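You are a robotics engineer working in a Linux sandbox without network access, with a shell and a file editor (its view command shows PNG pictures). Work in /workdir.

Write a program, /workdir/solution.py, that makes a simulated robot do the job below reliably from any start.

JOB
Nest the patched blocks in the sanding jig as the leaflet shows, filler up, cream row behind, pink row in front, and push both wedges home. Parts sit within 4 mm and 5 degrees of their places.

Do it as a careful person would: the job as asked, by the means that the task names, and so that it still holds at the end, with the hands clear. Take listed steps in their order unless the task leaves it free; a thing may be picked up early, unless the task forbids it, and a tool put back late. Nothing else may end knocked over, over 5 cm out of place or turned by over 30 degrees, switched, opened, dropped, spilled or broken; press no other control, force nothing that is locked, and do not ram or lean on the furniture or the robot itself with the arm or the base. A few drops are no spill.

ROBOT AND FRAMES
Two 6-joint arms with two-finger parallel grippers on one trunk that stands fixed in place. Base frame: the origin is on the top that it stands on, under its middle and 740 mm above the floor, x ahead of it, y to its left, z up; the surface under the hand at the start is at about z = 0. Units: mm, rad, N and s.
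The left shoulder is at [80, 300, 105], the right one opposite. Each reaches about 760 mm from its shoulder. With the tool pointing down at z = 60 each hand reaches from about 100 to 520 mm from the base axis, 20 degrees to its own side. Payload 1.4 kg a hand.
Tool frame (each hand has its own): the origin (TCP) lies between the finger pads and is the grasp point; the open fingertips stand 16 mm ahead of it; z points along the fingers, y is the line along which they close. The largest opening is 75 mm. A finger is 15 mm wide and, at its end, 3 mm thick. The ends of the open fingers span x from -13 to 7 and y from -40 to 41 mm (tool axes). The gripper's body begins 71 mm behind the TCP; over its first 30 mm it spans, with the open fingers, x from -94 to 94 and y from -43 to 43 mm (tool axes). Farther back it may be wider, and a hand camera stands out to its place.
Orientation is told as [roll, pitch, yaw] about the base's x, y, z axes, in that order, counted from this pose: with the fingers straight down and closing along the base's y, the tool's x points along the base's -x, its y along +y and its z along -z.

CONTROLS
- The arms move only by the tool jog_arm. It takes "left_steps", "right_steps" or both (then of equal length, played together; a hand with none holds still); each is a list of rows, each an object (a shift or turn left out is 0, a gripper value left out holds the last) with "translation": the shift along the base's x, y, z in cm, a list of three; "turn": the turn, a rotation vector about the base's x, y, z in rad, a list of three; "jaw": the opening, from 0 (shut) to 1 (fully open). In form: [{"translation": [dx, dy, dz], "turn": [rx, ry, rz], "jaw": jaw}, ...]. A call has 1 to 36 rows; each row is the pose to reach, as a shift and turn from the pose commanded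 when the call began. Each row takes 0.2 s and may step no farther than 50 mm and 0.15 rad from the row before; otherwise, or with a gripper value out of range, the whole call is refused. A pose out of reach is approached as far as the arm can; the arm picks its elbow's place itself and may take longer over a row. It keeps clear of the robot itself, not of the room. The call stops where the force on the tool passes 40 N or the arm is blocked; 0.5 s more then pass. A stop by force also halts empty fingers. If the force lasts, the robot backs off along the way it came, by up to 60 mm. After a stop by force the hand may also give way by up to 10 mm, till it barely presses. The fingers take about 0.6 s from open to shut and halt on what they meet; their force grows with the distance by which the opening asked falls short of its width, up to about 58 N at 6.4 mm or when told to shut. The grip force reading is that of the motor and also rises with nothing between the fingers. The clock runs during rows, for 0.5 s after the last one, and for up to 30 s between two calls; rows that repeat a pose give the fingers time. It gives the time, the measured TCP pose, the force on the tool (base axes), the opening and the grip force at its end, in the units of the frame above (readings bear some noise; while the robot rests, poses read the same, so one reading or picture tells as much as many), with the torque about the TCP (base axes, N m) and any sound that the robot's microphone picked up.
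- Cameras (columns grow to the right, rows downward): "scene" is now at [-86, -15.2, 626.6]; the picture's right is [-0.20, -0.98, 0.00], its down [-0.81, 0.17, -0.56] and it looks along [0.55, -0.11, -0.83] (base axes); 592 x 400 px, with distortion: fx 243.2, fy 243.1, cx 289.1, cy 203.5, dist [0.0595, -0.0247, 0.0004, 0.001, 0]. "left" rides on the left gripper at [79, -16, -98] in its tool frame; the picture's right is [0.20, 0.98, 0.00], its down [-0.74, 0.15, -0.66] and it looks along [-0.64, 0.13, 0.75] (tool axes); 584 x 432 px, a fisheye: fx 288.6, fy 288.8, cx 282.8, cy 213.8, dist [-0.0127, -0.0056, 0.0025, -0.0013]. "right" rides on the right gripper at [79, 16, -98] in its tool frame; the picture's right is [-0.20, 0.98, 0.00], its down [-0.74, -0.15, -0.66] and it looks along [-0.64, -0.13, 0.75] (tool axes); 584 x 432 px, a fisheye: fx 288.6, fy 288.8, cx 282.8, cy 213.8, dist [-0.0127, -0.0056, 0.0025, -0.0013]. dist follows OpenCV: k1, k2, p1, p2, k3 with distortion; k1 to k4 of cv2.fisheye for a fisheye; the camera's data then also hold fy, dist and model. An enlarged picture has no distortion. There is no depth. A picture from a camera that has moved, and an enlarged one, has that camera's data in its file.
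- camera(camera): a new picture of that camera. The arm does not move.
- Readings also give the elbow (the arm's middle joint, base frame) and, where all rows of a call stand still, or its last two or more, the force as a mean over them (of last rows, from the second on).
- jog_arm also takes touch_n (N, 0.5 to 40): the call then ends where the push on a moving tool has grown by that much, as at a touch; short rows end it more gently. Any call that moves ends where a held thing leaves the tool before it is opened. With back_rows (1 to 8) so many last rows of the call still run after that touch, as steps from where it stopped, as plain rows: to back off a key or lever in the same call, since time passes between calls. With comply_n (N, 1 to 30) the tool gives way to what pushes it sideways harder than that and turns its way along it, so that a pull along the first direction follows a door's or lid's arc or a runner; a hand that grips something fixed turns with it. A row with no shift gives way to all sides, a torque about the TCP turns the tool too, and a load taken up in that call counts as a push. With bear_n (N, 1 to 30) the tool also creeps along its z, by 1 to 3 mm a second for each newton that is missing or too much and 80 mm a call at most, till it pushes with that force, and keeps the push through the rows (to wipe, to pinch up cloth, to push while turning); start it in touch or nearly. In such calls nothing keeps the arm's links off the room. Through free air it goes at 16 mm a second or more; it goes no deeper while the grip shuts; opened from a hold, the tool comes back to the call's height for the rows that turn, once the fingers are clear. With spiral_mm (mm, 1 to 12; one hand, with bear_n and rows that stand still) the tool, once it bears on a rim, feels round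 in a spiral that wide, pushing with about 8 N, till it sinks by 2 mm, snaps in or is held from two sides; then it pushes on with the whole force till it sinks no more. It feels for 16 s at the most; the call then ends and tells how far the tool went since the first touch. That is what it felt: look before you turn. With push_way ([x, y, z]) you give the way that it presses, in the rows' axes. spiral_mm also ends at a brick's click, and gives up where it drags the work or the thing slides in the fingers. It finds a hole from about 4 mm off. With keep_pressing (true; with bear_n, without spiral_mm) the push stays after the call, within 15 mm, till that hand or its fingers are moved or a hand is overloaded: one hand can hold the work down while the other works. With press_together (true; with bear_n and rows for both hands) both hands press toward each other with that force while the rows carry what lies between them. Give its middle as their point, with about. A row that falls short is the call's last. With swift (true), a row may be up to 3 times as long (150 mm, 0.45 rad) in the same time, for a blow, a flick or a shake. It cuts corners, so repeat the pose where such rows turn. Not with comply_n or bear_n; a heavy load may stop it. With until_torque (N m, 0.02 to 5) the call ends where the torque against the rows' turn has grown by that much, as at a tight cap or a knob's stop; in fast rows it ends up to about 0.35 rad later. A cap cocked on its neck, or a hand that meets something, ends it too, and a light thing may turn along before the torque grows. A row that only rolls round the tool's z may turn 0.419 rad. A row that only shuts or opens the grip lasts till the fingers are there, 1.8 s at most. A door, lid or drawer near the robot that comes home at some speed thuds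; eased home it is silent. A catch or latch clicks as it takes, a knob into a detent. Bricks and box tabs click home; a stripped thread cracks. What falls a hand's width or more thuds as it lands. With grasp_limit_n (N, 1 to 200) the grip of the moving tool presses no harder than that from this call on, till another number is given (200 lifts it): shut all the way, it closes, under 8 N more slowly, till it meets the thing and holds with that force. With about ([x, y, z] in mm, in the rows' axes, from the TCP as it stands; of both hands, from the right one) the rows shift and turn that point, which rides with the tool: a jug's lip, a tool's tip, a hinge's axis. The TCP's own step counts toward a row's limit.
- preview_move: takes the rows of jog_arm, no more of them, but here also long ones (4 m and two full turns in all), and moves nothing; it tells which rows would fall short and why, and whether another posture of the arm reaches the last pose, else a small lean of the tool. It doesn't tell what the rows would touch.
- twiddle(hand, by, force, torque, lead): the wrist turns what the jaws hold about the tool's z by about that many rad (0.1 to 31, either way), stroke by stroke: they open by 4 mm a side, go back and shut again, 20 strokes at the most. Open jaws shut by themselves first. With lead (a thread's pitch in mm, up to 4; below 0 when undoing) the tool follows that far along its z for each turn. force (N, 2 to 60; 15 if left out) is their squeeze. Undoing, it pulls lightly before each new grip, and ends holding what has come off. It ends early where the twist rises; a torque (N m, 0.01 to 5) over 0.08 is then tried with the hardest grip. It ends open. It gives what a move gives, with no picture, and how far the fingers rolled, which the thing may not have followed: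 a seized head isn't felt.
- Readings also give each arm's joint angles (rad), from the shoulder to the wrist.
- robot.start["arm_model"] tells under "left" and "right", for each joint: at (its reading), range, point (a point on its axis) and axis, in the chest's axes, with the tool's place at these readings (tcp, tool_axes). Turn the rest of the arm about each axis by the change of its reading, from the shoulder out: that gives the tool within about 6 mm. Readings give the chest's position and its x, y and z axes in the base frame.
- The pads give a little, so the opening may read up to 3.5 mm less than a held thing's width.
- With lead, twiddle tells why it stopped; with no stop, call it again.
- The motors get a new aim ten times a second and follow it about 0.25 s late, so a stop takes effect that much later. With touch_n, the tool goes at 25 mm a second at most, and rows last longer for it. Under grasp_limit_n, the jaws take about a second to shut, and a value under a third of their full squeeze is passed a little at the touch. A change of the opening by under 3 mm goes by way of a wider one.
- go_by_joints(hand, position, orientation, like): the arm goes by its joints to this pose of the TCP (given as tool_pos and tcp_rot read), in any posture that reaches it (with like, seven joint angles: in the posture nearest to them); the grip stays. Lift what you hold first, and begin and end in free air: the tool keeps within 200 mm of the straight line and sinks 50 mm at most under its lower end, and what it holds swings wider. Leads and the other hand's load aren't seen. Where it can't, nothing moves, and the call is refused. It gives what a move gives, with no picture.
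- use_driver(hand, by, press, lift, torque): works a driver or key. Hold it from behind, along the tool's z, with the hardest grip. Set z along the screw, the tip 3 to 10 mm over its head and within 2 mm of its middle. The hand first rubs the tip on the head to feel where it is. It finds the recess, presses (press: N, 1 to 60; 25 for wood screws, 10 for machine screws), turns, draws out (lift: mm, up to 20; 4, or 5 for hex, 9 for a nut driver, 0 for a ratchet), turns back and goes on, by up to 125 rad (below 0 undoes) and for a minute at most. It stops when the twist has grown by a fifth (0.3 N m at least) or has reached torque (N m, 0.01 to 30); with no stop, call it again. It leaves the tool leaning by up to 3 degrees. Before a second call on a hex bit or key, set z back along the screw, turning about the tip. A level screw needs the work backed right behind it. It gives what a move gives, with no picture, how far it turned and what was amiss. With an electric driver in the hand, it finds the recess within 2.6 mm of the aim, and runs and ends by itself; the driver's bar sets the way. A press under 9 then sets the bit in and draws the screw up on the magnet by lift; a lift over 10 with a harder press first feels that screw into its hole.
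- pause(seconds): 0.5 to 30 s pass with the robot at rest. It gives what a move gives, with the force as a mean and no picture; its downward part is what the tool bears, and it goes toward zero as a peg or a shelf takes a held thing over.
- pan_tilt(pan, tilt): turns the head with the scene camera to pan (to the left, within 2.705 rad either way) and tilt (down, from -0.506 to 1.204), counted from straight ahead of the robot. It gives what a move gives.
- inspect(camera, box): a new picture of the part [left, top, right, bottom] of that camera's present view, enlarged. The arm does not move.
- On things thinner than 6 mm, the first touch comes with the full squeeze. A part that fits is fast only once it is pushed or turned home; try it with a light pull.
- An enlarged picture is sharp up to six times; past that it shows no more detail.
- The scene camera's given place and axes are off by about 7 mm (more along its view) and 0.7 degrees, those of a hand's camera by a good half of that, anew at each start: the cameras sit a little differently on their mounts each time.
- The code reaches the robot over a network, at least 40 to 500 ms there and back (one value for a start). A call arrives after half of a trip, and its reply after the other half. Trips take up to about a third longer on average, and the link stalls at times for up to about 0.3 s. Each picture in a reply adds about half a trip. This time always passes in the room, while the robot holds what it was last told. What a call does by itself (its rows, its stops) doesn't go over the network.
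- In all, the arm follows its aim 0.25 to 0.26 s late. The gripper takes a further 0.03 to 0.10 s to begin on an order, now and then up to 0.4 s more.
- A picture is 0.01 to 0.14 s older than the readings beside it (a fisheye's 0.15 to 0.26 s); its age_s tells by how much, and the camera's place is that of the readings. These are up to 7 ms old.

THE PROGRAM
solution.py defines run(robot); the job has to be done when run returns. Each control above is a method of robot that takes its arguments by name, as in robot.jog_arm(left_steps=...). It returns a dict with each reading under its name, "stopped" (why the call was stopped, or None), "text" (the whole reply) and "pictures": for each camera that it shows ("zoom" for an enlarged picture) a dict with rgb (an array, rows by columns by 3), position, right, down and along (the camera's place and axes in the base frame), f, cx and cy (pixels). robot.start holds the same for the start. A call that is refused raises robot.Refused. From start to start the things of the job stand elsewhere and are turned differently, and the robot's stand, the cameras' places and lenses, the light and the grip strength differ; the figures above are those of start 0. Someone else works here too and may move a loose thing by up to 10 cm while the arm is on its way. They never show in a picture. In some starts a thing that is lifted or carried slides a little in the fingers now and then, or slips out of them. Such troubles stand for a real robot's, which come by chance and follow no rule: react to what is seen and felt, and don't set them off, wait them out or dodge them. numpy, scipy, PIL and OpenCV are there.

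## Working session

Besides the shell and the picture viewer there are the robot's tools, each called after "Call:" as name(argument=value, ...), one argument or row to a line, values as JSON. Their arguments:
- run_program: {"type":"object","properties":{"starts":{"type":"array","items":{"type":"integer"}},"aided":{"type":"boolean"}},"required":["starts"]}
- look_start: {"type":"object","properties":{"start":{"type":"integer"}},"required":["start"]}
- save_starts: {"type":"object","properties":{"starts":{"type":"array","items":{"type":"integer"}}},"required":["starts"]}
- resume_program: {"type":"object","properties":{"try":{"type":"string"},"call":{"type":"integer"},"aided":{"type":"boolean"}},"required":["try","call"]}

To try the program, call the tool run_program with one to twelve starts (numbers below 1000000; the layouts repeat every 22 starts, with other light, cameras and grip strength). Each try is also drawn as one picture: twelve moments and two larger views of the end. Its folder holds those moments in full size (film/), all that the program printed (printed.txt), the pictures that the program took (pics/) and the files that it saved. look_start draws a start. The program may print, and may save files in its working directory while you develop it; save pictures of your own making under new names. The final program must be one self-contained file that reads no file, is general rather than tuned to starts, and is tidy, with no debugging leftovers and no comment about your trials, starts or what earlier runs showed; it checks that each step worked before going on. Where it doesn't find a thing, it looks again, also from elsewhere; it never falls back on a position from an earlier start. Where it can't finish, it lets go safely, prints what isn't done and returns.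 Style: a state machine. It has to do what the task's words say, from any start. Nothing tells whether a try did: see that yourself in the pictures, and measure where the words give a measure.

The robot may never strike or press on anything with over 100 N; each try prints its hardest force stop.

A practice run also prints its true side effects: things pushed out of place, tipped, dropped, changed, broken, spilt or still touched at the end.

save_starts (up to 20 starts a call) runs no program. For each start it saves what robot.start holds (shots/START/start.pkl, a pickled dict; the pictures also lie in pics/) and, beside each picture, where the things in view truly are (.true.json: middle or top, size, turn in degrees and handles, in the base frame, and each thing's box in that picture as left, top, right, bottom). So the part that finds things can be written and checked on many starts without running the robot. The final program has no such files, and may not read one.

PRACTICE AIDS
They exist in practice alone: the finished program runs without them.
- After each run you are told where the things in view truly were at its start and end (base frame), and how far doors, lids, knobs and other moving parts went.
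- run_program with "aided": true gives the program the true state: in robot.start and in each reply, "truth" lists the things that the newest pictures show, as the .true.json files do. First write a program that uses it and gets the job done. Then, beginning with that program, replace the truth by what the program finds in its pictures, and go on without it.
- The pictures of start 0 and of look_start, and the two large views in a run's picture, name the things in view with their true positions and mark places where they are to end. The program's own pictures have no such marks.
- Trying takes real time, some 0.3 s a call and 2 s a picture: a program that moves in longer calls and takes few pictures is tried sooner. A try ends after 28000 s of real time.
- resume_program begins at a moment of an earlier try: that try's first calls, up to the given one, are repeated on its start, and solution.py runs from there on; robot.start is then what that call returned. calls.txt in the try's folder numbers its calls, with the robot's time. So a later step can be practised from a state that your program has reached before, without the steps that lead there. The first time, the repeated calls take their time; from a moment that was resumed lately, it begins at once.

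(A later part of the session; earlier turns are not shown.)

```bash
cd /workdir && cat src/h_job.py
```

```text
from g_plan import *


# ---------------------------------------------------------------- the job, as a state machine

SQUEEZE, TOUCH, PUSH = 40.0, 12.0, 22.0     # N
OVERSHOOT = {BAR: 28.0, WEDGE: 17.0}        # how far the soft arm is aimed beyond a push's end
HIGHEST = {BLOCK: 11, BAR: 5, WEDGE: 9}     # how far above the board a part may at most be let go
PATIENCE, MOST_STEPS = 10, 90               # troubles without progress; steps in all


class Job:
    """Each state does one step, checks it, and returns the next state."""

    def __init__(self, robot):
        self.rig = Rig(robot)
        self.scene = Scene(self.rig)
        self.planner = Planner(self.scene)
        self.move = None
        self.trained = False
        self.pushed, self.pushes = set(), []    # places pushed home since the rows last changed; all pushes
        self.troubles = self.steps = self.most_filled = self.tries = self.searches = 0

    def run(self):
        state = self.calibrate
        while state:
            trace("STATE", state.__name__)  #dev
            try:
                state = state()
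            except Trouble as trouble:
                print(f"{state.__name__}: {trouble}")
                trace("TROUBLE", trouble)  #dev
                self.troubles += 1
                if self.move:
                    self.move.arm.shunned.append(self.move.arm.tool)
                state = self.recover if self.troubles <= PATIENCE + 2 else self.let_go

    # ------------------------------------------------------------ moves that the states share

    def travel(self, arm, goal, opening=None):
        obstacles = self.scene.obstacles() + self.rig.other(arm).body()
        span = arm.opening if opening is None else opening
        radii = RADII if self.scene.jig else (210,)
        for margin, stops in product((9, 4, 0), [[]] if arm.held else [[], [parked_tool(arm.side)]]):
            ways = [route(arm, a, b, span, obstacles, arm.held, radii, margin)
                    for a, b in zip([arm.tool] + stops, stops + [goal])]
            if all(ways):
                arm.local_error = np.zeros(6)
                arm.go(sum(ways, []), opening, pace=0.7 if arm.held else 1.0)
                return
        raise Trouble(f"the {arm.name} arm has no free way")

    def park(self, *arms):
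        for arm in arms:
            if apart(arm.tool, parked_tool(arm.side))[0] > 60:
                self.travel(arm, parked_tool(arm.side), min(arm.opening, 50))

    def come_over(self, arm, part, hover, opening):
        """Brings the hand to where hover() says, and makes sure by sight that the part is under it."""
        self.park(self.rig.other(arm))
        self.travel(arm, hover(), opening)
        for _ in range(3):
            if not self.scene.track([self.scene.look(arm, sure=False, moved=part)], part):
                self.scene.forget(part)
                raise Trouble(f"the {NAMES[part.kind]} is not where it was")
            distance, angle = apart(arm.tool, hover())
            if distance < 6 and angle < 4 * DEG:
                return
            arm.go([[hover()]], pace=0.5)
        raise Trouble(f"the hand doesn't get over the {NAMES[part.kind]}")

    def holds(self, arm):
        return abs(arm.opening - self.move.grip.width + 1) < 4.5

    def check_hold(self, arm):
        if not self.holds(arm):
            raise Trouble(f"the {NAMES[self.move.part.kind]} is not between the fingers")

    # ------------------------------------------------------------ getting to know the bench

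    def calibrate(self):
        for arm in self.rig.arms:
            if not arm.find_mount():
                raise Trouble(f"the {arm.name} hand's camera doesn't show the fingers")
        return self.survey

    def survey(self):
        self.move = None
        self.park(*self.rig.arms)
        if not self.scene.survey():
            self.rig.call("pan_tilt", pan=(0.0, 0.6, -0.6)[self.troubles % 3], tilt=0.95)
            raise Trouble("the jig is not in sight")
        self.searches = 0
        return self.search if self.trained else self.train

    def train(self):
        """Each hand looks at the bench from a few sides, which shows how its arm's readings err."""
        self.trained = True
        for arm in self.rig.arms:
            self.park(self.rig.other(arm))
            bearing, radius = polar(arm.side, self.scene.jig.pose @ shift(-90))[:2]
            for swing, nearer, twist in ((0, 210, 0), (-0.3, 110, 1.0), (0.3, 110, -1.0)):
                tool = from_polar(arm.side, [bearing + swing, np.clip(radius - nearer, 240, 420), 115, twist, 0, 0])
                if self.planner.can_come(arm, tool, WIDEST):
                    self.travel(arm, tool, WIDEST)
                    self.scene.look(arm, sure=False)
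        return self.search

    def search(self):
        """Looks with a hand's camera for parts that the head's camera didn't find."""
        if len(self.scene.parts) < len(PLACES) and self.searches < 10:
            for arm, tool, seen in self.planner.viewpoints()[:25]:
                if self.planner.can_come(arm, tool, WIDEST):
                    self.searches += 1
                    self.scene.unseen[seen] = 0
                    self.park(self.rig.other(arm))
                    self.travel(arm, tool, WIDEST)
                    self.scene.look_for_parts(arm)
                    return self.search
        return self.choose

    # ------------------------------------------------------------ choosing the next step

    def places_left(self):
        return [place for place in PLACES if not self.scene.occupant(place) or place.push and place not in self.pushed]

    def is_spent(self):
        return self.troubles >= PATIENCE or self.steps > MOST_STEPS

    def choose(self):
        places = self.places_left()
        if len(PLACES) - len(places) > self.most_filled:
            self.most_filled, self.troubles = len(PLACES) - len(places), 0
        self.steps += 1
        if not places or self.is_spent():
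            return self.review
        if self.scene.changed:
            return self.survey
        self.move, self.tries = None, 0
        return self.begin(self.planner.next_move(places), f"no part in sight can be brought to be the {places[0].name}")

    def begin(self, move, otherwise):
        if not move:
            raise Trouble(otherwise)
        self.move = move
        if isinstance(move, Stroke):
            state = self.push if move.place else self.slide
        else:
            state = self.carry if move.arm.held else self.approach
        trace("PLAN", move.place and move.place.name, state.__name__, move.arm.name, move.part.kind, xyw(self.scene.on_jig(move.part)), *([polar(move.arm.side, t) for t in move.tools()[1:]] + [xyw(inverse(self.scene.jig.pose) @ getattr(move, "expected", move.part.pose))] if isinstance(move, Stroke) else [xyw(inverse(self.scene.jig.pose) @ move.goal), move.opening, polar(move.arm.side, move.part.pose @ move.grip.pose), polar(move.arm.side, move.goal @ move.grip.pose)]))  #dev
        return state

    # ------------------------------------------------------------ moving a part

    def approach(self):
        move = self.move
        self.come_over(move.arm, move.part, lambda: move.way_in()[0], max(move.opening, 50))
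        return self.grasp

    def grasp(self):
        move, arm = self.move, self.move.arm
        hover, near, tool = move.way_in()
        arm.go([[near]], move.opening, pace=0.5)
        arm.go([[tool]], pace=0.3, touch_n=TOUCH)
        if arm.tool[2, 3] > tool[2, 3] + 1.8:
            arm.go([[raised(tool, tool[2, 3] - arm.tool[2, 3])]], pace=0.3, touch_n=TOUCH)
        if arm.tool[2, 3] > tool[2, 3] + 3.5:
            raise Trouble(f"the fingers don't get down beside the {NAMES[move.part.kind]}")
        arm.set_jaw(0, grasp_limit_n=SQUEEZE)
        self.check_hold(arm)
        self.scene.parts.remove(move.part)
        arm.held, arm.gripped = move.part.at(inverse(arm.tool) @ move.part.pose), inverse(move.grip.pose)
        if move.place and apart(move.part.pose, move.goal)[0] < 12 and not move.place.push:
            return self.adjust
        arm.go([[near], [hover]], pace=0.4)
        self.check_hold(arm)
        arm.snap(self.scene.things())
        return self.carry

    def carry(self):
        move, arm = self.move, self.move.arm
        self.travel(arm, move.way_down()[0])
        self.check_hold(arm)
        return self.seat if move.place else self.set_down

    def set_down(self):
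        move, arm = self.move, self.move.arm
        self.scene.look(arm, sure=False)
        tool = move.way_down()[1]
        arm.go([[raised(tool, 10)]], pace=0.5)
        arm.move([[raised(tool, -1)]], pace=0.3, touch_n=TOUCH)
        self.check_hold(arm)
        if arm.tool[2, 3] > tool[2, 3] + 6:
            raise Trouble(f"something lies under the {NAMES[move.part.kind]}")
        return self.release

    def seat(self):
        """Lowers the held part into the jig, past one edge at a time, till it hangs just over the board."""
        move, arm = self.move, self.move.arm
        self.tries += 1
        if self.tries > 5:
            raise Trouble(f"the {move.place.name} doesn't go in")
        self.scene.look(arm)
        if not self.planner.can_put(move, margin=-3.5):
            raise Trouble(f"the {NAMES[move.part.kind]} has slid too far in the fingers")
        poses = self.planner.entry(move)
        tools = [pose @ inverse(arm.held.pose) for pose in poses]
        distance, angle = apart(arm.tool, tools[0])
        arm.go([[tools[0]]], pace=0.4)
        if distance > 16 or angle > 4 * DEG:
            return self.seat
        arm.move([[tool] for tool in tools[1:]], pace=0.3, touch_n=TOUCH)
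        self.check_hold(arm)
        return self.adjust

    def adjust(self):
        """Looks whether the held part is down in its place, and slides it by what it is off."""
        move, arm = self.move, self.move.arm
        foot, highest = move.part.shape.foot, HIGHEST[move.part.shape]
        for slides in range(4):
            self.scene.look(arm)
            misses = apply(arm.load.pose, foot) - apply(move.goal, foot)
            off, up = np.linalg.norm(misses[:, :2], axis=1).max(), misses[:, 2].max()
            trace("SEAT", self.tries, slides, step_between(inverse(self.scene.jig.pose) @ move.goal, self.scene.on_jig(arm.load)) * U)  #dev
            if off < 2.3 + slides and up < (highest if slides else 4.5):
                return self.release
            if off > 12 or up > 1.5 * highest or slides == 3:
                break
            tool = shift(*arm.lead(2)[:2]) @ move.way_down()[1]
            arm.move([[raised(arm.tool, 3)], [raised(tool, max(up, HOVER) + 3)]], pace=0.3, touch_n=TOUCH)
            arm.move([[raised(tool, HOVER)]], pace=0.3, touch_n=TOUCH)
            self.check_hold(arm)
        arm.go([[raised(arm.tool, OVER_JIG - arm.load.pose[2, 3])]], pace=0.3)
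        self.check_hold(arm)
        return self.seat

    def release(self):
        move, arm = self.move, self.move.arm
        move.part.pose = levelled(arm.load.pose, self.scene.floor_at(arm.load.pose))
        high = arm.load.pose[2, 3] > BOARD + 4
        self.scene.put_down(move.part)
        arm.held = None
        if move.place and move.place.kind != "wedge":
            self.pushed.clear()
        arm.relax(move.release)
        arm.go([[raised(arm.tool, move.grip.bite + 8)], [above(arm, arm.tool, 38)]], pace=0.5)
        return self.press if high and move.part.shape is BLOCK else self.verify

    def press(self):
        """Presses down a block that was let go high, in case it hangs between its neighbours."""
        move, arm = self.move, self.move.arm
        tool = raised(move.part.pose @ move.grip.pose, move.grip.bite)
        arm.set_jaw(0)
        arm.move([[raised(tool, 14)], [raised(tool, -5)]], pace=0.3, touch_n=TOUCH)
        trace("PRESSED", step_between(tool, arm.tool) * U)  #dev
        arm.go([[raised(tool, 12)], [above(arm, tool, 30)]], pace=0.4)
        arm.set_jaw(move.release)
        return self.verify

    def verify(self):
        move, arm = self.move, self.move.arm
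        if not self.scene.track([self.scene.look(arm, sure=False, moved=move.part)], move.part):
            raise Trouble(f"the {NAMES[move.part.kind]} doesn't lie where it was put")
        return self.choose

    def slide(self):
        """Slides a part with shut fingers; the survey then tells where it has got to."""
        move, arm = self.move, self.move.arm
        self.come_over(arm, move.part, lambda: move.tools()[0], 0)
        start, end = (drawn_in(arm, tool) for tool in move.tools()[1:])
        self.scene.forget(move.part)
        arm.move([[raised(start, 20)], [start]], pace=0.3, touch_n=TOUCH)
        arm.move([line(start, end, 20)], pace=0.2, touch_n=TOUCH)
        arm.go([[raised(arm.tool, 20)], [above(arm, arm.tool, 45)]], pace=0.4)
        return self.survey

    def push(self):
        move, arm, place = self.move, self.move.arm, self.move.place
        hover, before, end = move.tools()
        self.come_over(arm, move.part, lambda: hover, 0)
        way = self.scene.jig.pose[:3, :2] @ place.push
        beyond = OVERSHOOT[move.part.shape] + min(16, 8 * self.pushes.count(place))
        self.pushes.append(place)
        arm.go([[hover], [before]], pace=0.3, touch_n=TOUCH)
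        arm.move([line(before, shift(*beyond * way) @ end, 10)], pace=0.3, touch_n=PUSH)
        trace("PUSHED", (arm.tool[:3, 3] - end[:3, 3]) @ way, step_between(end, arm.tool) * U)  #dev
        short = max(0, (end[:3, 3] - arm.tool[:3, 3]) @ way)
        back = shift(*-(short + 4) * way) @ end
        arm.go([[back], [raised(back, 25)], [above(arm, back, 45)]], pace=0.4)
        move.part.pose = shift(*-short * way) @ self.scene.jig.pose @ place.pose
        self.scene.confirm([self.scene.look(arm, sure=False, moved=move.part)], move.part)
        if self.scene.occupant(place):
            self.pushed.add(place)
            return self.inspect if place is FRONT_BAR else self.choose
        if place is FRONT_BAR:
            return self.unjam
        raise Trouble(f"the {place.name} is not home")

    def unjam(self):
        bar = self.move.part
        self.troubles += 1
        self.inspect()
        return self.begin(bar in self.scene.parts and self.planner.unjamming(bar), "the front bar is not home")

    def inspect(self):
        """Checks closely with the head's camera how the parts sit in the jig."""
        self.move = None
        self.park(*self.rig.arms)
        self.scene.inspect()
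        trace("INSPECT", [tuple(np.round((self.scene.miss(q, p.pose) * U)[[0, 1, 5]], 1).tolist()) for p in PLACES for q in self.scene.parts if q.kind == p.kind and np.linalg.norm(self.scene.miss(q, p.pose)[:3]) < 20])  #dev
        return self.choose

    # ------------------------------------------------------------ mending and ending

    def recover(self):
        """Sets down what is held, lifts the hands clear, and starts over from a fresh look."""
        for arm in self.rig.arms:
            if arm.held and not self.holds(arm):
                arm.held = None
            if not arm.held and 3 < arm.opening < WIDEST - 20 and self.move and arm is self.move.arm:
                arm.relax(arm.opening + 6)
            if arm.tool[2, 3] < 85:
                arm.move([[raised(arm.tool, 15)], [above(arm, arm.tool, 40)]], pace=0.4)
            if arm.held:
                return self.begin(self.planner.unloading(self.move), "there is no spot to set the part down")
        return self.survey if all(arm.mount is not None for arm in self.rig.arms) else self.calibrate

    def review(self):
        self.inspect()
        scene = self.scene
        self.pushed -= {place for place in WEDGES if not scene.is_home(place)}
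        if self.places_left() and not self.is_spent():
            self.troubles += 1
            return self.search
        return self.report

    def let_go(self):
        """Lowers what is still held till it rests, opens the fingers and lifts the hands."""
        for arm in self.rig.arms:
            with suppress(Trouble):
                if arm.held:
                    arm.move([[raised(arm.tool, -arm.load.pose[2, 3])]], pace=0.3, touch_n=TOUCH)
                    arm.held = None
                    arm.relax(arm.opening + 10)
                arm.move([[above(arm, arm.tool, max(0, 100 - arm.tool[2, 3]))]], pace=0.4)
        return self.report

    def report(self):
        left = [place.name for place in PLACES if not self.scene.is_home(place)]
        print("not done: " + ", ".join(left) if left else "done: all parts sit in their places")


def run(robot):
    Job(robot).run()
```

```bash
cd /workdir && cat src/c_view.py src/d_find.py
```

```text
from b_model import *


# ---------------------------------------------------------------- pictures and edge fitting

class View:
    """One picture with its lens, the camera's believed pose and a mask of what is of no use."""

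    def __init__(self, picture, pose=None):
        self.rgb = np.ascontiguousarray(picture["rgb"])
        self.focal = np.array([picture["f"], picture.get("fy", picture["f"])], float)
        self.centre = np.array([picture["cx"], picture["cy"]], float)
        self.model, self.dist = picture.get("model"), picture.get("dist")
        self.told = np.eye(4)
        axes = np.array([picture["right"], picture["down"], picture["along"]], float).T
        self.told[:3, :3] = Rotation.from_matrix(axes).as_matrix()
        self.told[:3, 3] = picture["position"]
        self.pose = self.told if pose is None else pose
        self.smooth = cv2.GaussianBlur(self.rgb.astype(np.float32), (0, 0), 0.6)
        self.masked = np.zeros(self.rgb.shape[:2], np.uint8)
        if self.model == "fisheye":
            rim = cv2.morphologyEx((self.rgb.max(2) < 12).astype(np.uint8), cv2.MORPH_OPEN, np.ones((15, 15)))
            self.masked = cv2.dilate(rim, np.ones((13, 13)))
        self.masked[:2] = self.masked[-2:] = self.masked[:, :2] = self.masked[:, -2:] = 1

    def project(self, points):
        local = (points - self.pose[:3, 3]) @ self.pose[:3, :3]
        k = self.dist
        if self.model == "fisheye":
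            r = np.hypot(local[..., 0], local[..., 1]) + 1e-9
            t = np.minimum(np.arctan2(r, local[..., 2]), 1.6)
            s = t * t
            flat = local[..., :2] * (t * (1 + s * (k[0] + s * (k[1] + s * (k[2] + s * k[3])))) / r)[..., None]
        else:
            flat = local[..., :2] / np.maximum(local[..., 2:], 1e-3)
            if self.model == "radial":
                x, y = flat[..., 0], flat[..., 1]
                s = np.minimum(x * x + y * y, 2.6)
                gain = 1 + s * (k[0] + s * (k[1] + s * k[4]))
                flat = np.stack([x * gain + 2 * k[2] * x * y + k[3] * (s + 2 * x * x),
                                 y * gain + 2 * k[3] * x * y + k[2] * (s + 2 * y * y)], -1)
        return np.clip(flat * self.focal + self.centre, -9999, 9999)

    def usable(self, pixels):
        rows, cols = self.masked.shape
        at = np.rint(pixels).astype(int)
        return self.masked[np.clip(at[..., 1], 0, rows - 1), np.clip(at[..., 0], 0, cols - 1)] == 0

    def colours(self, pixels):
        """The picture's colours at an n x m array of pixels."""
        at = pixels.astype(np.float32)
        return cv2.remap(self.smooth, at[..., 0], at[..., 1], cv2.INTER_LINEAR, borderMode=cv2.BORDER_REPLICATE)

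    def cover(self, things):
        """The pixels that the things take up."""
        cover = np.zeros_like(self.masked)
        shares = np.linspace(0, 1, 9)[:, None, None, None]
        for thing in things:
            for solid in thing.shape.solids:
                corners = apply(thing.pose, solid.reshape(-1, 3))
                points = (corners + shares * (corners[:, None] - corners)).reshape(-1, 3)
                points = points[(points - self.pose[:3, 3]) @ self.pose[:3, 2] > 10]
                if len(points):
                    cv2.fillConvexPoly(cover, cv2.convexHull(np.rint(self.project(points)).astype(np.int32)), 1)
        return cover

    def mask_out(self, things, margin=3):
        self.masked |= cv2.dilate(self.cover(things), np.ones((2 * margin + 1,) * 2))

    def shows(self, points, things):
        """Which points are in the picture and not behind one of the things."""
        eye, seen = self.pose[:3, 3], self.usable(self.project(points))
        for thing in things:
            rays, to = points[seen] - eye, thing.pose[:3, 3] - eye
            share = np.clip(rays @ to / (rays * rays).sum(1), 0, 1)
            near = np.flatnonzero(seen)[np.linalg.norm(to - rays * share[:, None], axis=1) < thing.shape.radius]
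            if len(near):
                back = inverse(thing.pose)
                seen[near] = ~thing.shape.hides(apply(back, eye), apply(back, points[near]))
        return seen

    def edges(self, things, others=(), outline_only=False):
        """The edge samples of the things that show: points, tangents, weights, whose they are."""
        columns = []
        for k, thing in enumerate(things):
            shape = thing.shape
            sight = apply(inverse(thing.pose), self.pose[:3, 3]) - shape.points
            facing = np.einsum("nij,nj->ni", shape.sides, sight) / np.linalg.norm(sight, axis=1)[:, None]
            most, least = facing.max(1), facing.min(1)
            keep = (most > 0.12) & (shape.weights > 0) & ((least < 0) | (least > (2 if outline_only else 0.08)))
            columns.append((apply(thing.pose, shape.points[keep]), shape.tangents[keep] @ thing.pose[:3, :3].T,
                            shape.weights[keep], np.full(keep.sum(), k)))
        columns = [np.concatenate(column) for column in zip(*columns)]
        seen = self.shows(columns[0], list(things) + [other for other in others if other not in things])
        return [column[seen] for column in columns]

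    def trace(self, points, tangents):
        """Where edge samples lie in the picture, their normals there, and how much each counts."""
        pixels = self.project(points)
        along = self.project(points + 0.2 * tangents) - pixels
        length = np.linalg.norm(along, axis=1) + 1e-9
        return pixels, along[:, ::-1] * [-1, 1] / length[:, None], np.minimum(1, length / 0.15) * self.usable(pixels)

    def contrast(self, pixels, normals, reach, step=0.5):
        """Colour contrast across each edge sample, at offsets of up to reach pixels."""
        offsets = np.arange(-reach - 2 * step, reach + 2.01 * step, step)
        across = pixels[:, None] + normals[:, None] * offsets[:, None]
        along = normals[:, None, ::-1] * [-1, 1]
        profile = sum(self.colours(across + k * along) for k in (-1.2, 0, 1.2)) / 3
        change = profile[:, 2:] - profile[:, :-2]
        grey = change.mean(2, keepdims=True)
        return offsets[1:-1], np.sqrt(3 * grey[..., 0] ** 2 + 4 * ((change - grey) ** 2).sum(2))

    def find_edges(self, pixels, normals, reach):
        """Offset and strength of the best edge near each sample."""
        offsets, strength = self.contrast(pixels, normals, reach)
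        inner = strength[:, 1:-1]
        peak = (inner >= strength[:, :-2]) & (inner > strength[:, 2:])
        merit = peak * np.sqrt(inner) * np.exp(-0.9 * (offsets[1:-1] / reach) ** 2)
        rows, k = np.arange(len(pixels)), merit.argmax(1) + 1
        a, b, c = strength[rows, k - 1], strength[rows, k], strength[rows, k + 1]
        found = offsets[k] + 0.5 * np.clip(0.5 * (a - c) / np.minimum(a - 2 * b + c, -1e-6), -1, 1)
        return found, b * peak.any(1)

    def slopes(self, points, pixels, normals, about):
        """How each sample moves along its normal per step of its body about the given point."""
        grad = np.stack([((self.project(points + 0.05 * axis) - pixels) * normals).sum(1) / 0.05
                         for axis in np.eye(3)], 1)
        return np.hstack([grad, np.cross(points - about, grad)])

    def support(self, things, others=(), outline_only=False):
        """For each thing, the weight of its edges that the picture bears out and of all that show."""
        points, tangents, weights, whose = self.edges(things, others, outline_only)
        if not len(points):
            return np.zeros((2, len(things)))
        pixels, normals, counts = self.trace(points, tangents)
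        found, strength = self.find_edges(pixels, normals, 2.5)
        borne = (np.abs(found) < 1.2) & (strength > 5)
        return np.array([np.bincount(whose, weights * counts * share, len(things)) for share in (borne, 1)])


def agreement(views, things, others=(), outline_only=False):
    """The share of the things' visible edges that the views bear out, and their weight."""
    borne, shown = sum(view.support(things, others, outline_only) for view in views).sum(1)
    return borne / max(shown, 1e-6), shown


EDGE_NOISE = 1.2


def edge_equations(view, points, tangents, weights, about, reach):
    """Slopes, offsets and weights of the edge samples as they are found in the view."""
    if not len(points):
        return np.zeros((0, 6)), np.zeros(0), np.zeros(0)
    pixels, normals, counts = view.trace(points, tangents)
    found, strength = view.find_edges(pixels, normals, reach)
    return view.slopes(points, pixels, normals, about), found, weights * counts * np.clip((strength - 3) / 12, 0, 1)


def refine(pose, prior, covariance, equations, reaches):
    """Robust fit of a pose to edges. equations(pose, reach, afresh) searches them in each round."""
    stiffness = np.linalg.inv(covariance)
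    for k, reach in enumerate(reaches):
        rows = equations(pose, reach, k in (0, len(reaches) - 2))
        slopes, found, weights = (np.concatenate(column) for column in zip(*rows))
        off, step = step_between(prior, pose), np.zeros(6)
        for softness in (0.6, 0.3, 0.2):
            trust = weights / (1 + ((found - slopes @ step) / (softness * reach)) ** 2) ** 2 / EDGE_NOISE ** 2
            normal = slopes.T @ (slopes * trust[:, None]) + stiffness
            step = np.linalg.solve(normal, slopes.T @ (trust * found) - stiffness @ off)
        pose = nudged(pose, step)
    return pose, np.linalg.inv(normal)


def fit_thing(views, thing, others, covariance, reaches=(5, 3, 2, 2), prior=None):
    """Move the thing to where the views show it. Returns the covariance of its pose."""
    samples = {}

    def equations(pose, reach, afresh):
        thing.pose = pose
        for view in views if afresh else ():
            points, tangents, weights, _ = view.edges([thing], others)
            samples[view] = apply(inverse(pose), points), tangents @ pose[:3, :3], weights
        return [edge_equations(view, apply(pose, points), tangents @ pose[:3, :3].T, weights, pose[:3, 3], reach)
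                for view, (points, tangents, weights) in samples.items()]

    thing.pose, left = refine(thing.pose, thing.pose if prior is None else prior, covariance, equations, reaches)
    return left


def fit_camera(views, things, others, covariance, reaches=(5, 3, 2, 2), prior=None, outline_only=False):
    """Move the camera that took all the views to where they fit the things (one list for each view)."""
    samples = {}

    def equations(pose, reach, afresh):
        for view, own in zip(views, things):
            view.pose = pose
            if afresh:
                samples[view] = view.edges(own, others, outline_only)[:3]
        rows = [edge_equations(view, *samples[view], pose[:3, 3], reach) for view in views]
        return [(-slopes, found, weights) for slopes, found, weights in rows]

    start = views[0].pose
    pose, left = refine(start, start if prior is None else prior, covariance, equations, reaches)
    for view in views:
        view.pose = pose
    return left


def best_steps(view, things, others, about, steps, count=1, blur=1.5, outline_only=False):
    """Of many trial steps of the things about a point, those that lay most edges on contrast."""
    points, tangents, weights, _ = view.edges(things, others, outline_only)
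    if len(points) < 5:
        return np.zeros((1, 6))
    some = slice(None, None, 1 + len(points) // 400)
    pixels, normals, counts = view.trace(points[some], tangents[some])
    moves = view.slopes(points[some], pixels, normals, about).astype(np.float32) @ steps.T.astype(np.float32)
    reach = min(70, int(np.abs(moves).max()) + 2)
    offsets, strength = view.contrast(pixels, normals, reach, step=1.0)
    strength = np.sqrt(np.clip(strength - 4, 0, 50)).astype(np.float32)
    strength *= view.usable(pixels[:, None] + normals[:, None] * offsets[:, None])
    strength = cv2.GaussianBlur(strength, (int(blur * 3) * 2 + 1, 1), blur)
    at = np.clip(np.rint(moves - offsets[0]).astype(np.int32), 0, len(offsets) - 1)
    scores = (weights[some] * counts) @ np.take_along_axis(strength, at, 1)
    chosen = []
    while len(chosen) < count and scores.max() >= 0:
        chosen.append(scores.argmax())
        scores[np.abs(moves - moves[:, chosen[-1:]]).mean(0) < 2 * blur] = -1
    return steps[chosen]
from c_view import *


# ---------------------------------------------------------------- finding things

# Tones are log(red / green), log(green / blue) and log(green), each less that of the table.
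TONES = {BLOCK: ((-0.17, -0.12, 0.15), (0.2, 0.13, 1.5)), BAR: ((0.17, 0.07, -0.8), (0.45, 0.35, 0.1)),
         WEDGE: ((0.55, -0.5, -3.0), (4.0, 1.0, 0.2)), JIG: ((0.08, 0.16, -0.2), (0.32, 0.5, 0.7))}
TONE_SLACK = np.array([0.08, 0.08, 0.25])
LYING = spread(3, 0.001, 0.001, 4)
NEAR_BY = draws(spread(4, 0.001, 0.001, 3), 3000)


def tones_of(rgb):
    red, green, blue = np.moveaxis(np.log(rgb + 4.0), -1, 0)
    return np.stack([red - green, green - blue, green], -1)


def likeness(tones, shape):
    low, high = TONES[shape]
    return np.clip(1 - np.maximum(low - tones, tones - high) / TONE_SLACK, 0, 1).prod(-1)


class Area:
    """A level rectangle, given by a frame and its bounds in that frame."""

    def __init__(self, frame, x, y):
        self.frame, self.x, self.y = frame, x, y

    def grid(self, pitch, z):
        x, y = np.meshgrid(np.arange(*self.x, pitch), np.arange(*self.y, pitch))
        return apply(self.frame, np.stack([x, y, np.full(x.shape, z)], -1))


def note_table_tone(view, area, things):
    """Gives the view the tone of the bare table in it."""
    pixels = view.project(area.grid(8, 0)).reshape(-1, 2)
    pixels = np.rint(pixels[view.usable(pixels)]).astype(int)
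    bare = pixels[view.cover(things)[pixels[:, 1], pixels[:, 0]] == 0]
    samples = view.smooth[bare[:, 1], bare[:, 0]] if len(bare) > 20 else view.smooth.reshape(-1, 3)
    view.table = np.median(tones_of(samples), axis=0)


def top_face(shape, pitch):
    """Samples of the shape's top: along its outline, their directions, and inside it."""
    on_top = (shape.points[:, 2] > shape.height - 0.1) & (shape.weights == 1)
    some = slice(None, None, 1 + on_top.sum() // 70)
    tangents = shape.tangents[on_top][some]
    inside = lattice(np.arange(shape.low[0], shape.high[0], pitch), np.arange(shape.low[1], shape.high[1], pitch),
                     [shape.height])
    inside = inside[shape.gap(inside - [0, 0, 3]) < -2.5]
    for x, y, _, radius, _, _ in shape.ovals:
        inside = inside[np.hypot(inside[:, 0] - x, inside[:, 1] - y) > radius + 1.5]
    inside = inside[np.random.default_rng(0).permutation(len(inside))[:30]]
    return shape.points[on_top][some], np.arctan2(tangents[:, 1], tangents[:, 0]), inside


def plan_of(views, shape, ground):
    """The views laid on a plane: how much each spot is an edge in 18 directions, and of the shape's tone."""
    total = np.zeros(ground.shape[:2] + (4,), np.float32)
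    for view in views:
        pixels = view.project(ground)
        valid = cv2.erode(view.usable(pixels).astype(np.uint8), np.ones((3, 3))).astype(np.float32)
        tones = (tones_of(view.colours(pixels)) - view.table).astype(np.float32)
        gx, gy = (cv2.Sobel(tones, -1, *order, scale=1 / 8) * np.float32([2.5, 2.5, 1]) for order in ((1, 0), (0, 1)))
        norm = (gx * gx + gy * gy).sum(2) + 0.04 ** 2
        layers = (gy * gy - gx * gx).sum(2) / norm, -2 * (gx * gy).sum(2) / norm, likeness(tones, shape), valid
        total += np.dstack(layers) * valid[..., None]
    unseen = total[..., 3] == 0
    cosine, sine, tone = np.moveaxis(total[..., :3] / np.maximum(total[..., 3:], 1), -1, 0)
    edges = [np.clip((cosine * np.cos(a) + sine * np.sin(a) - 0.4) / 0.5, 0, 1) for a in np.arange(18) * 20 * DEG]
    return ([np.where(unseen, 0.3, cv2.GaussianBlur(edge, (0, 0), 0.7)).astype(np.float32) for edge in edges],
            np.where(unseen, 0.3, tone).astype(np.float32))


def candidates(views, shape, area, floor, count, pitch=2.0):
    """The likeliest poses of the shape, lying on the given floor within the area."""
    ground = area.grid(pitch, floor + shape.height)
    edges, tone = plan_of(views, shape, ground)
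    outline, directions, inside = top_face(shape, 3)
    rows, cols = tone.shape
    pad = int(shape.radius / pitch) + 2
    edges, tone = [np.pad(edge, pad) for edge in edges], np.pad(tone, pad)

    def mean_over(maps, points, yaw):
        total = np.zeros((rows, cols), np.float32)
        for layer, (x, y) in zip(maps, np.rint(apply(turn(z=yaw), points)[:, :2] / pitch).astype(int) + pad):
            total += layer[y:y + rows, x:x + cols]
        return total / len(points)

    best, best_yaw = np.zeros((2, rows, cols), np.float32)
    for yaw in np.arange(0, np.pi if shape is BAR else 2 * np.pi, 1.8 * pitch / shape.radius):
        bins = np.rint((directions + yaw) / (10 * DEG)).astype(int) % 18
        score = mean_over([edges[k] for k in bins], outline, yaw) * mean_over([tone] * len(inside), inside, yaw)
        best_yaw[score > best] = yaw
        np.maximum(best, score, out=best)
    poses = []
    while len(poses) < count and best.max() > 0.12:
        row, col = np.unravel_index(best.argmax(), best.shape)
        poses.append(planar(*ground[row, col, :2], best_yaw[row, col] + yaw_of(area.frame), floor))
        taken = (120, 8) if shape is BAR else (14, 14)
        cv2.ellipse(best, (int(col), int(row)), [int(radius / pitch) for radius in taken],
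                    float(best_yaw[row, col] / DEG), 0, 360, 0, -1)
    return poses


def top_tones(views, thing, others):
    """The tones at those spots on the thing's top that the views show."""
    points = apply(thing.pose, top_face(thing.shape, 3)[2])
    tones = [tones_of(view.colours(view.project(points)[None])[0])[view.shows(points, others)] - view.table
             for view in views]
    return np.concatenate(tones)


def refit(views, thing, others, covariance=LYING, trials=NEAR_BY, count=2, blur=1):
    """The thing as the views show it near its pose, the share of its edges borne out and the weight of all."""
    def starts():
        yield thing.pose
        for view in views:
            for step in best_steps(view, [thing], others, thing.pose[:3, 3], trials, count, blur):
                yield nudged(thing.pose, step)

    fits = []
    for pose in starts():
        trial = thing.at(pose)
        fit_thing(views, trial, others, covariance, (5, 3, 2, 2) if blur < 2 or not fits else (9, 7, 5, 3, 2, 2))
        fits.append((trial, *agreement(views, [trial], others)))
        if fits[-1][1] > 0.9:
            break
    return max(fits, key=lambda fit: fit[1] + 0.04 * (fit is fits[0]))


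def find_camera(view, things, others, prior, covariance):
    """Searches, coarse to fine, where the view was taken. Returns its agreement, pose and that pose's covariance."""
    def moved(scale, trials, count, blur):
        steps = best_steps(view, things, others, view.pose[:3, 3], draws(scale * covariance, trials), count, blur)
        return [nudged(view.pose, -step) for step in steps]

    view.pose, fits = prior, []
    for view.pose in moved(2, 6000, 6, 4):
        for scale, blur in ((0.3, 3), (0.05, 2)):
            view.pose = moved(scale, 2000, 1, blur)[0]
        left = fit_camera([view], [things], others, 2 * covariance, (8, 5, 3, 2, 2), prior)
        fits.append((*agreement([view], things, others), view.pose, left))
        if fits[-1][0] > 0.85:
            break
    return max(fits, key=lambda fit: fit[0])


def in_sight(views, thing):
    """The views that have a fair part of the thing in them."""
    points = apply(thing.pose, thing.shape.rim[::5])
    return [view for view in views if view.usable(view.project(points)).mean() > 0.15]
```

```bash
cd /workdir && cat t_plan.py dv.py t_state.py; cat devhead.py
```

```text
"""dry planning on stored layouts"""
from dv import *
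for n in sys.argv[1:]:
    job=layout(n);sc=job.scene;devhead._ECHO.clear()
    out=[];t0=time.time();cur={a:parked_tool(a.side) for a in job.rig.arms};worst=0
    for it in range(60):
        t1=time.time();job.place=(job.places_left()+[None])[0]
        try: s=job.choose()
        except Trouble as e:
            p=[p for p in sc.spare() if p.kind==job.place.kind];out.append('!!%s%s'%(job.place.kind,[xyw(sc.on_jig(q)).round().tolist() for q in p]))
            if not p: break
            p[0].pose=sc.jig.pose@job.place.pose;continue
        worst=max(worst,time.time()-t1)
        if s==job.review:break
        m=job.move;a=m.arm
        if s==job.push:
            out.append('push'+a.name[0]);m.part.pose=sc.jig.pose@job.place.pose;job.pushed.add(job.place);continue
        if s==job.slide:
            T=m.tools();d=T[2][:3,3]-T[1][:3,3];R=lambda p:np.linalg.norm(p[:3,3]-arm_base(a.side))
            out.append('SLIDE%s(%d>%d,turn%d,len%d,lean%d,z%d)'%(m.part.kind[0],R(m.part.pose),R(m.expected),step_between(m.part.pose,m.expected)[5]/DEG,np.linalg.norm(d),np.degrees(np.arccos(-T[1][2,2])),apply(T[1],FINGERS[1].corners)[:,2].min()));m.part.pose=m.expected;continue
        ok=route(a,cur[a],m.way_in()[0],max(50,m.opening),job.planner.obstacles(a))
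        cur={b:parked_tool(b.side) for b in job.rig.arms};cur[a]=above(a,m.goal@m.grip.pose,38)
        out.append(('' if m.place else 'S')+m.part.kind[0]+a.name[0].upper()+str(int(round(np.degrees(polar(a.side,m.goal@m.grip.pose)[5]))))+('' if ok else '!!route')+('' if m.opening>m.grip.width+12 else '~%d'%(m.opening-m.grip.width)))
        m.part.pose=m.goal if not m.place or m.place.push else sc.jig.pose@m.place.pose
    print(n,round(time.time()-t0),round(worst),' '.join(out),flush=True)
"""dev helpers"""
import sys,os,json,glob,pickle,time
os.environ['OMP_NUM_THREADS']=os.environ['OPENBLAS_NUM_THREADS']='1'
sys.path.insert(0,os.environ.get('SRC','/workdir/src'))
from PIL import Image
import builtins,devhead
for _n in('trace','U','xyw'):setattr(builtins,_n,getattr(devhead,_n))
devhead._ECHO.append(print)
import importlib
globals().update({k:v for k,v in vars(importlib.import_module(sorted(os.path.basename(f)[:-3] for f in glob.glob('/workdir/src/[a-y]_*.py'))[-1])).items() if k[0]!='_'})
np.set_printoptions(precision=2,suppress=True,linewidth=200)
U=np.array([1,1,1,57.3,57.3,57.3])
def pic(f):
    d=json.load(open(f[:-4]+'.json'));d['rgb']=np.array(Image.open(f).convert('RGB'));return d
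def draw(v,T,others=(),k=1,gamma=0.8):
    im=(255*(v.rgb/255.)**gamma).astype('u1');im[v.masked>0]=im[v.masked>0]//4*3+np.array([0,0,50],'u1')
    im=cv2.resize(im,None,fx=k,fy=k,interpolation=cv2.INTER_CUBIC)
    if T:
        for u in v.project(v.edges(T,others)[0]):
            x,y=np.rint((u+.5)*k-.5).astype(int);im[y,x]=(0,255,0)
    return im
def mont(ims,cols,out='v/a.png',scale=1):
    h=max(i.shape[0] for i in ims);w=max(i.shape[1] for i in ims);R=np.zeros((h*((len(ims)-1)//cols+1),w*cols,3),'u1')
    for k,i in enumerate(ims):R[k//cols*h:k//cols*h+i.shape[0],k%cols*w:k%cols*w+i.shape[1]]=i
    if scale!=1:R=cv2.resize(R,None,fx=scale,fy=scale,interpolation=cv2.INTER_AREA)
    Image.fromarray(R).save(out)
def read_tool(r,h):
    T=shift(*r[h+'_tool_pos']);T[:3,:3]=Rotation.from_euler('xyz',r[h+'_tcp_rot']).as_matrix();return T@DOWN
def robot_things(r):
    T=[]
    for h,s in SIDES.items():
        t=read_tool(r,h);T+=hand_of(t,r[h+'_opening'])+links_of(s,joints_for(s,t))
    return T
def xyw(p): return np.array([p[0,3],p[1,3],yaw_of(p)/DEG])
class End(BaseException): pass
def load_log(run):
    L=pickle.load(open(run+'/log.pkl','rb'));fs=sorted(glob.glob(run+'/pics/*.png'),key=lambda f:int(os.path.basename(f).split('_')[0]))
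    k=3
    for i,l in enumerate(L):
        for c,p in l[2]['pictures'].items():
            if i==0: p['file']=f'{run}/pics/000_{c}.png'
            else: p['file']=fs[k] if k<len(fs) else None;k+=1
    return L
def with_rgb(r):
    r=dict(r);r['pictures']={c:dict(p,rgb=np.array(Image.open(p['file']).convert('RGB'))) for c,p in r['pictures'].items() if p['file'] and os.path.exists(p['file'])};return r
class Replay:
    class Refused(Exception): pass
    def __init__(s,run,stop=10**9):
        s.L=load_log(run);s.k=0;s.start=with_rgb(s.L[0][2]);s.stop=stop;devhead._LOG[:]=[0]
    def __getattr__(s,name):
        def call(**k):
            if s.k+1>=len(s.L) or s.k+1>s.stop: raise End()
            if s.L[s.k+1][0]!=name: print('DIVERGED at',s.k+1,name,s.L[s.k+1][0]);raise End()
            s.k+=1;devhead._LOG.append(0);r=s.L[s.k][2]
            if 'refused' in r: raise s.Refused(r['refused'])
            return with_rgb(r)
        return call
def truth_of(L):
    d={}
    for l in L:
        for t in l[2].get('truth') or []: d[tuple(t['centre'])]=t
    return [t for t in d.values() if t['name']!='leaflet']
def kind_of(t): return [k for k in SHAPES if k in t['name']][0]
def why(arm,tools,opening,obstacles,held=None):
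    tools=np.asarray(tools);out=['room %.2f'%arm.room(tools).min()]
    if arm.room(tools).min()<=-1: return out
    hand=hand_of(np.eye(4),opening)+([held] if held else [])
    for h in hand:
        for o in obstacles:
            c=clearance(swept(tools,h.skin()),[o],14)
            if c<14: out.append(f'{h.kind}-{o.kind} {c:.1f}')
    for k in (1,2,3):
        P=np.vstack([links_of(arm.side,q)[k].skin() for q in arm.joints(tools)])
        for o in obstacles:
            c=clearance(P,[o],18)
            if c<18: out.append(f'link{k}-{o.kind} {c:.1f}')
    W=np.vstack([h.skin() for h in hand])
    out.append('self %.1f'%min(clearance(apply(t,W),links_of(arm.side,q)[:2],20) for t,q in zip(tools,arm.joints(tools))))
    return out
class R0:
    start=pickle.load(open('/workdir/shots/0/start.pkl','rb'))
    class Refused(Exception):pass
def layout(n):
    L=pickle.load(open(f'/workdir/lay/{n}.pkl','rb'));job=Job(R0);sc=job.scene
    sc.jig=Thing('jig',JIG,L['jig']);sc.leaflet=Thing('leaflet',LEAFLET,L['leaflet']);sc.parts=[Thing(k,SHAPES[k],p) for k,p in L['parts']];return job
"""t_state.py RUN call : replays up to the call (SRC= for old sources) and pickles the state"""
from dv import *
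devhead._ECHO.clear()
def dump(job,name):
    sc=job.scene;th=lambda t:t and (t.kind,t.pose.copy())
    d=dict(jig=sc.jig.pose,leaflet=sc.leaflet and sc.leaflet.pose,parts=[th(p) for p in sc.parts],camera_error=sc.camera_error,
      arms=[{k:(th(v) if k=='held' else v) for k,v in vars(a).items() if k!='rig'} for a in job.rig.arms],
      move=job.move and dict(arm=job.move.arm.name,part=th(job.move.part),place=job.move.place and job.move.place.name,goal=getattr(job.move,'goal',None),grip=getattr(job.move,'grip',None) and vars(job.move.grip)))
    pickle.dump(d,open(f'st/{name}.pkl','wb'))
def restore(name):
    d=pickle.load(open(f'st/{name}.pkl','rb'));job=Job(R0);sc=job.scene;mk=lambda t:t and Thing(t[0],SHAPES[t[0]],t[1])
    sc.jig=Thing('jig',JIG,d['jig']);sc.leaflet=Thing('leaflet',LEAFLET,d['leaflet']);sc.parts=[mk(p) for p in d['parts']];sc.camera_error=d['camera_error']
    for a,s in zip(job.rig.arms,d['arms']): vars(a).update(s);a.held=mk(s['held'])
    m=d['move']
    if m and m['grip']:
        g=Grip.__new__(Grip);vars(g).update(m['grip']);job.move=Transfer(job.rig.arms[m['arm']=='right'],mk(m['part']),g,m['goal'],next((p for p in PLACES if p.name==m['place']),None))
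    return job
if __name__=='__main__':
    os.makedirs('st',exist_ok=True)
    calls=[int(k) for k in sys.argv[2].split(',')];job=Job(Replay('runs/'+sys.argv[1],max(calls)))
    old=Rig.call
    def call(self,control,**k):
        n=len(devhead._LOG)-1
        if n in calls: dump(job,f'{sys.argv[1]}_{n}')
        return old(self,control,**k)
    Rig.call=call
    import io,contextlib
    try:
        with contextlib.redirect_stdout(io.StringIO()): job.run()
    except End: pass
    print(glob.glob(f'st/{sys.argv[1]}*'))
import pickle as _pickle, time as _time, traceback as _tb
import numpy as np
U = np.array([1, 1, 1, 57.3, 57.3, 57.3])
np.set_printoptions(precision=2, suppress=True, linewidth=220)
_TRACE, _LOG = [], []
def xyw(p): return np.array([p[0, 3], p[1, 3], np.degrees(np.arctan2(p[1, 0], p[0, 0]))])
def trace(*a):
    _TRACE.append(f"[{len(_LOG) - 1}] " + " ".join(f"{x:.2f}" if isinstance(x, float) else str(x) for x in a))
    if _ECHO: _ECHO[0](_TRACE[-1])
_ECHO = []
def _strip(r):
    d = {k: v for k, v in r.items() if k != "pictures"}
    d["pictures"] = {c: {k: v for k, v in p.items() if k != "rgb"} for c, p in r.get("pictures", {}).items()}
    return d
class _Logged:
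    def __init__(s, robot):
        s._r, s.start, s.Refused = robot, robot.start, robot.Refused
        _LOG.append(("start", {}, _strip(robot.start), _time.time(), _time.process_time()))
    def __getattr__(s, name):
        def call(**k):
            try: r = getattr(s._r, name)(**k)
            except s.Refused as e:
                _LOG.append((name, k, {"refused": str(e), "pictures": {}}, _time.time(), _time.process_time())); raise
            _LOG.append((name, k, _strip(r), _time.time(), _time.process_time()))
            return r
        return call
def _dev_run(robot, main):
    try: main(_Logged(robot))
    except Exception: trace(_tb.format_exc()); print(_tb.format_exc()[-600:])
    finally:
        _pickle.dump(_LOG, open("log.pkl", "wb")); open("trace.txt", "w").write("\n".join(_TRACE) + "\n")
        print("calls", len(_LOG), "real", round(_time.time() - _LOG[0][3]), "cpu", round(_time.process_time() - _LOG[0][4]))
```

```bash
cd /workdir && ls runs | tr '\n' ' '; echo; grep -l "doesn't reach" runs/*/printed.txt; grep -n "MAST\|STAND" old/src_016/*.py | cut -c1-220; cat t_probe2.py | head -40
```

```text
002_start0 003_start15 004_start0 005_start0 006_start0 007_start0 007_start1 007_start6 008_start0 008_start10 008_start11 008_start2 008_start3 008_start4 008_start5 008_start7 008_start8 008_start9 009_start15 009_start16 009_start19 010_start19 010_start7 011_start0 011_start2 012_start0 012_start2 013_start0 013_start10 013_start15 013_start2 013_start4 013_start5 013_start7 014_start15 015_start0 015_start10 015_start15 015_start19 015_start2 015_start5 015_start7 016_start1 016_start11 016_start12 016_start13 016_start15 016_start16 016_start3 016_start4 016_start5 016_start6 016_start8 016_start9 
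runs/015_start10/printed.txt
runs/016_start15/printed.txt
runs/016_start16/printed.txt
runs/016_start9/printed.txt
old/src_016/b_model.py:161:MAST = boxes((-66, 66, -66, 66, 0, 55), (-55, 62, -58, 58, 55, 600))     # with the room that the arms leave it
old/src_016/b_model.py:162:STAND = [Thing("mast", MAST, shift(-60))] + [
old/src_016/f_scene.py:28:        return self.things(but) + wall + STAND + [TABLE]
old/src_016/g_plan.py:126:    from_mast = np.linalg.norm((tools @ [-30, 0, -100, 1])[..., :2] - STAND[0].pose[:2, 3], axis=-1)
old/src_016/g_plan.py:307:        for thing in self.scene.things(but=part) + STAND + list(keep_free):
old/src_016/g_plan.py:309:            free[near] &= thing.gap(points[near]) > (45 if thing in STAND else 30)
old/src_016/g_plan.py:376:        for thing in self.scene.things(but=part) + STAND:
old/src_016/z_probe.py:14:        if len(out)<450 and not 0<clearance(P,STAND[:1],200)<130: continue
from dv import *
O=pickle.load(open('runs/014_start15/probe.pkl','rb'))
def pts(t): return np.vstack([h.skin() for h in hand_of(t,50)])
S=[(t,x) for t,x in O[:450] if 'every row' in x or 'no clear' in x and 'body' in x]
bad=np.array(['every row' not in x for _,x in S])
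for (t,x),b in zip(S,bad):
    H=hand_of(t,50);q=joints_for(1,t);Ls=links_of(1,q)
    c=[clearance(h.skin(),STAND[:1],200) for h in H+Ls[2:]]
    s=clearance(pts(t),Ls[:2],100)
    if b and min(c)>18: print(polar(1,t),np.round(c),round(s),x[70:110])
L=load_log('runs/013_start15');t=read_tool(L[82][2],'left');print([round(clearance(h.skin(),STAND[:1],200)) for h in hand_of(t,52)+links_of(1,joints_for(1,t))[2:]],clearance(pts(t),links_of(1,joints_for(1,t))[:2],100),t)
```

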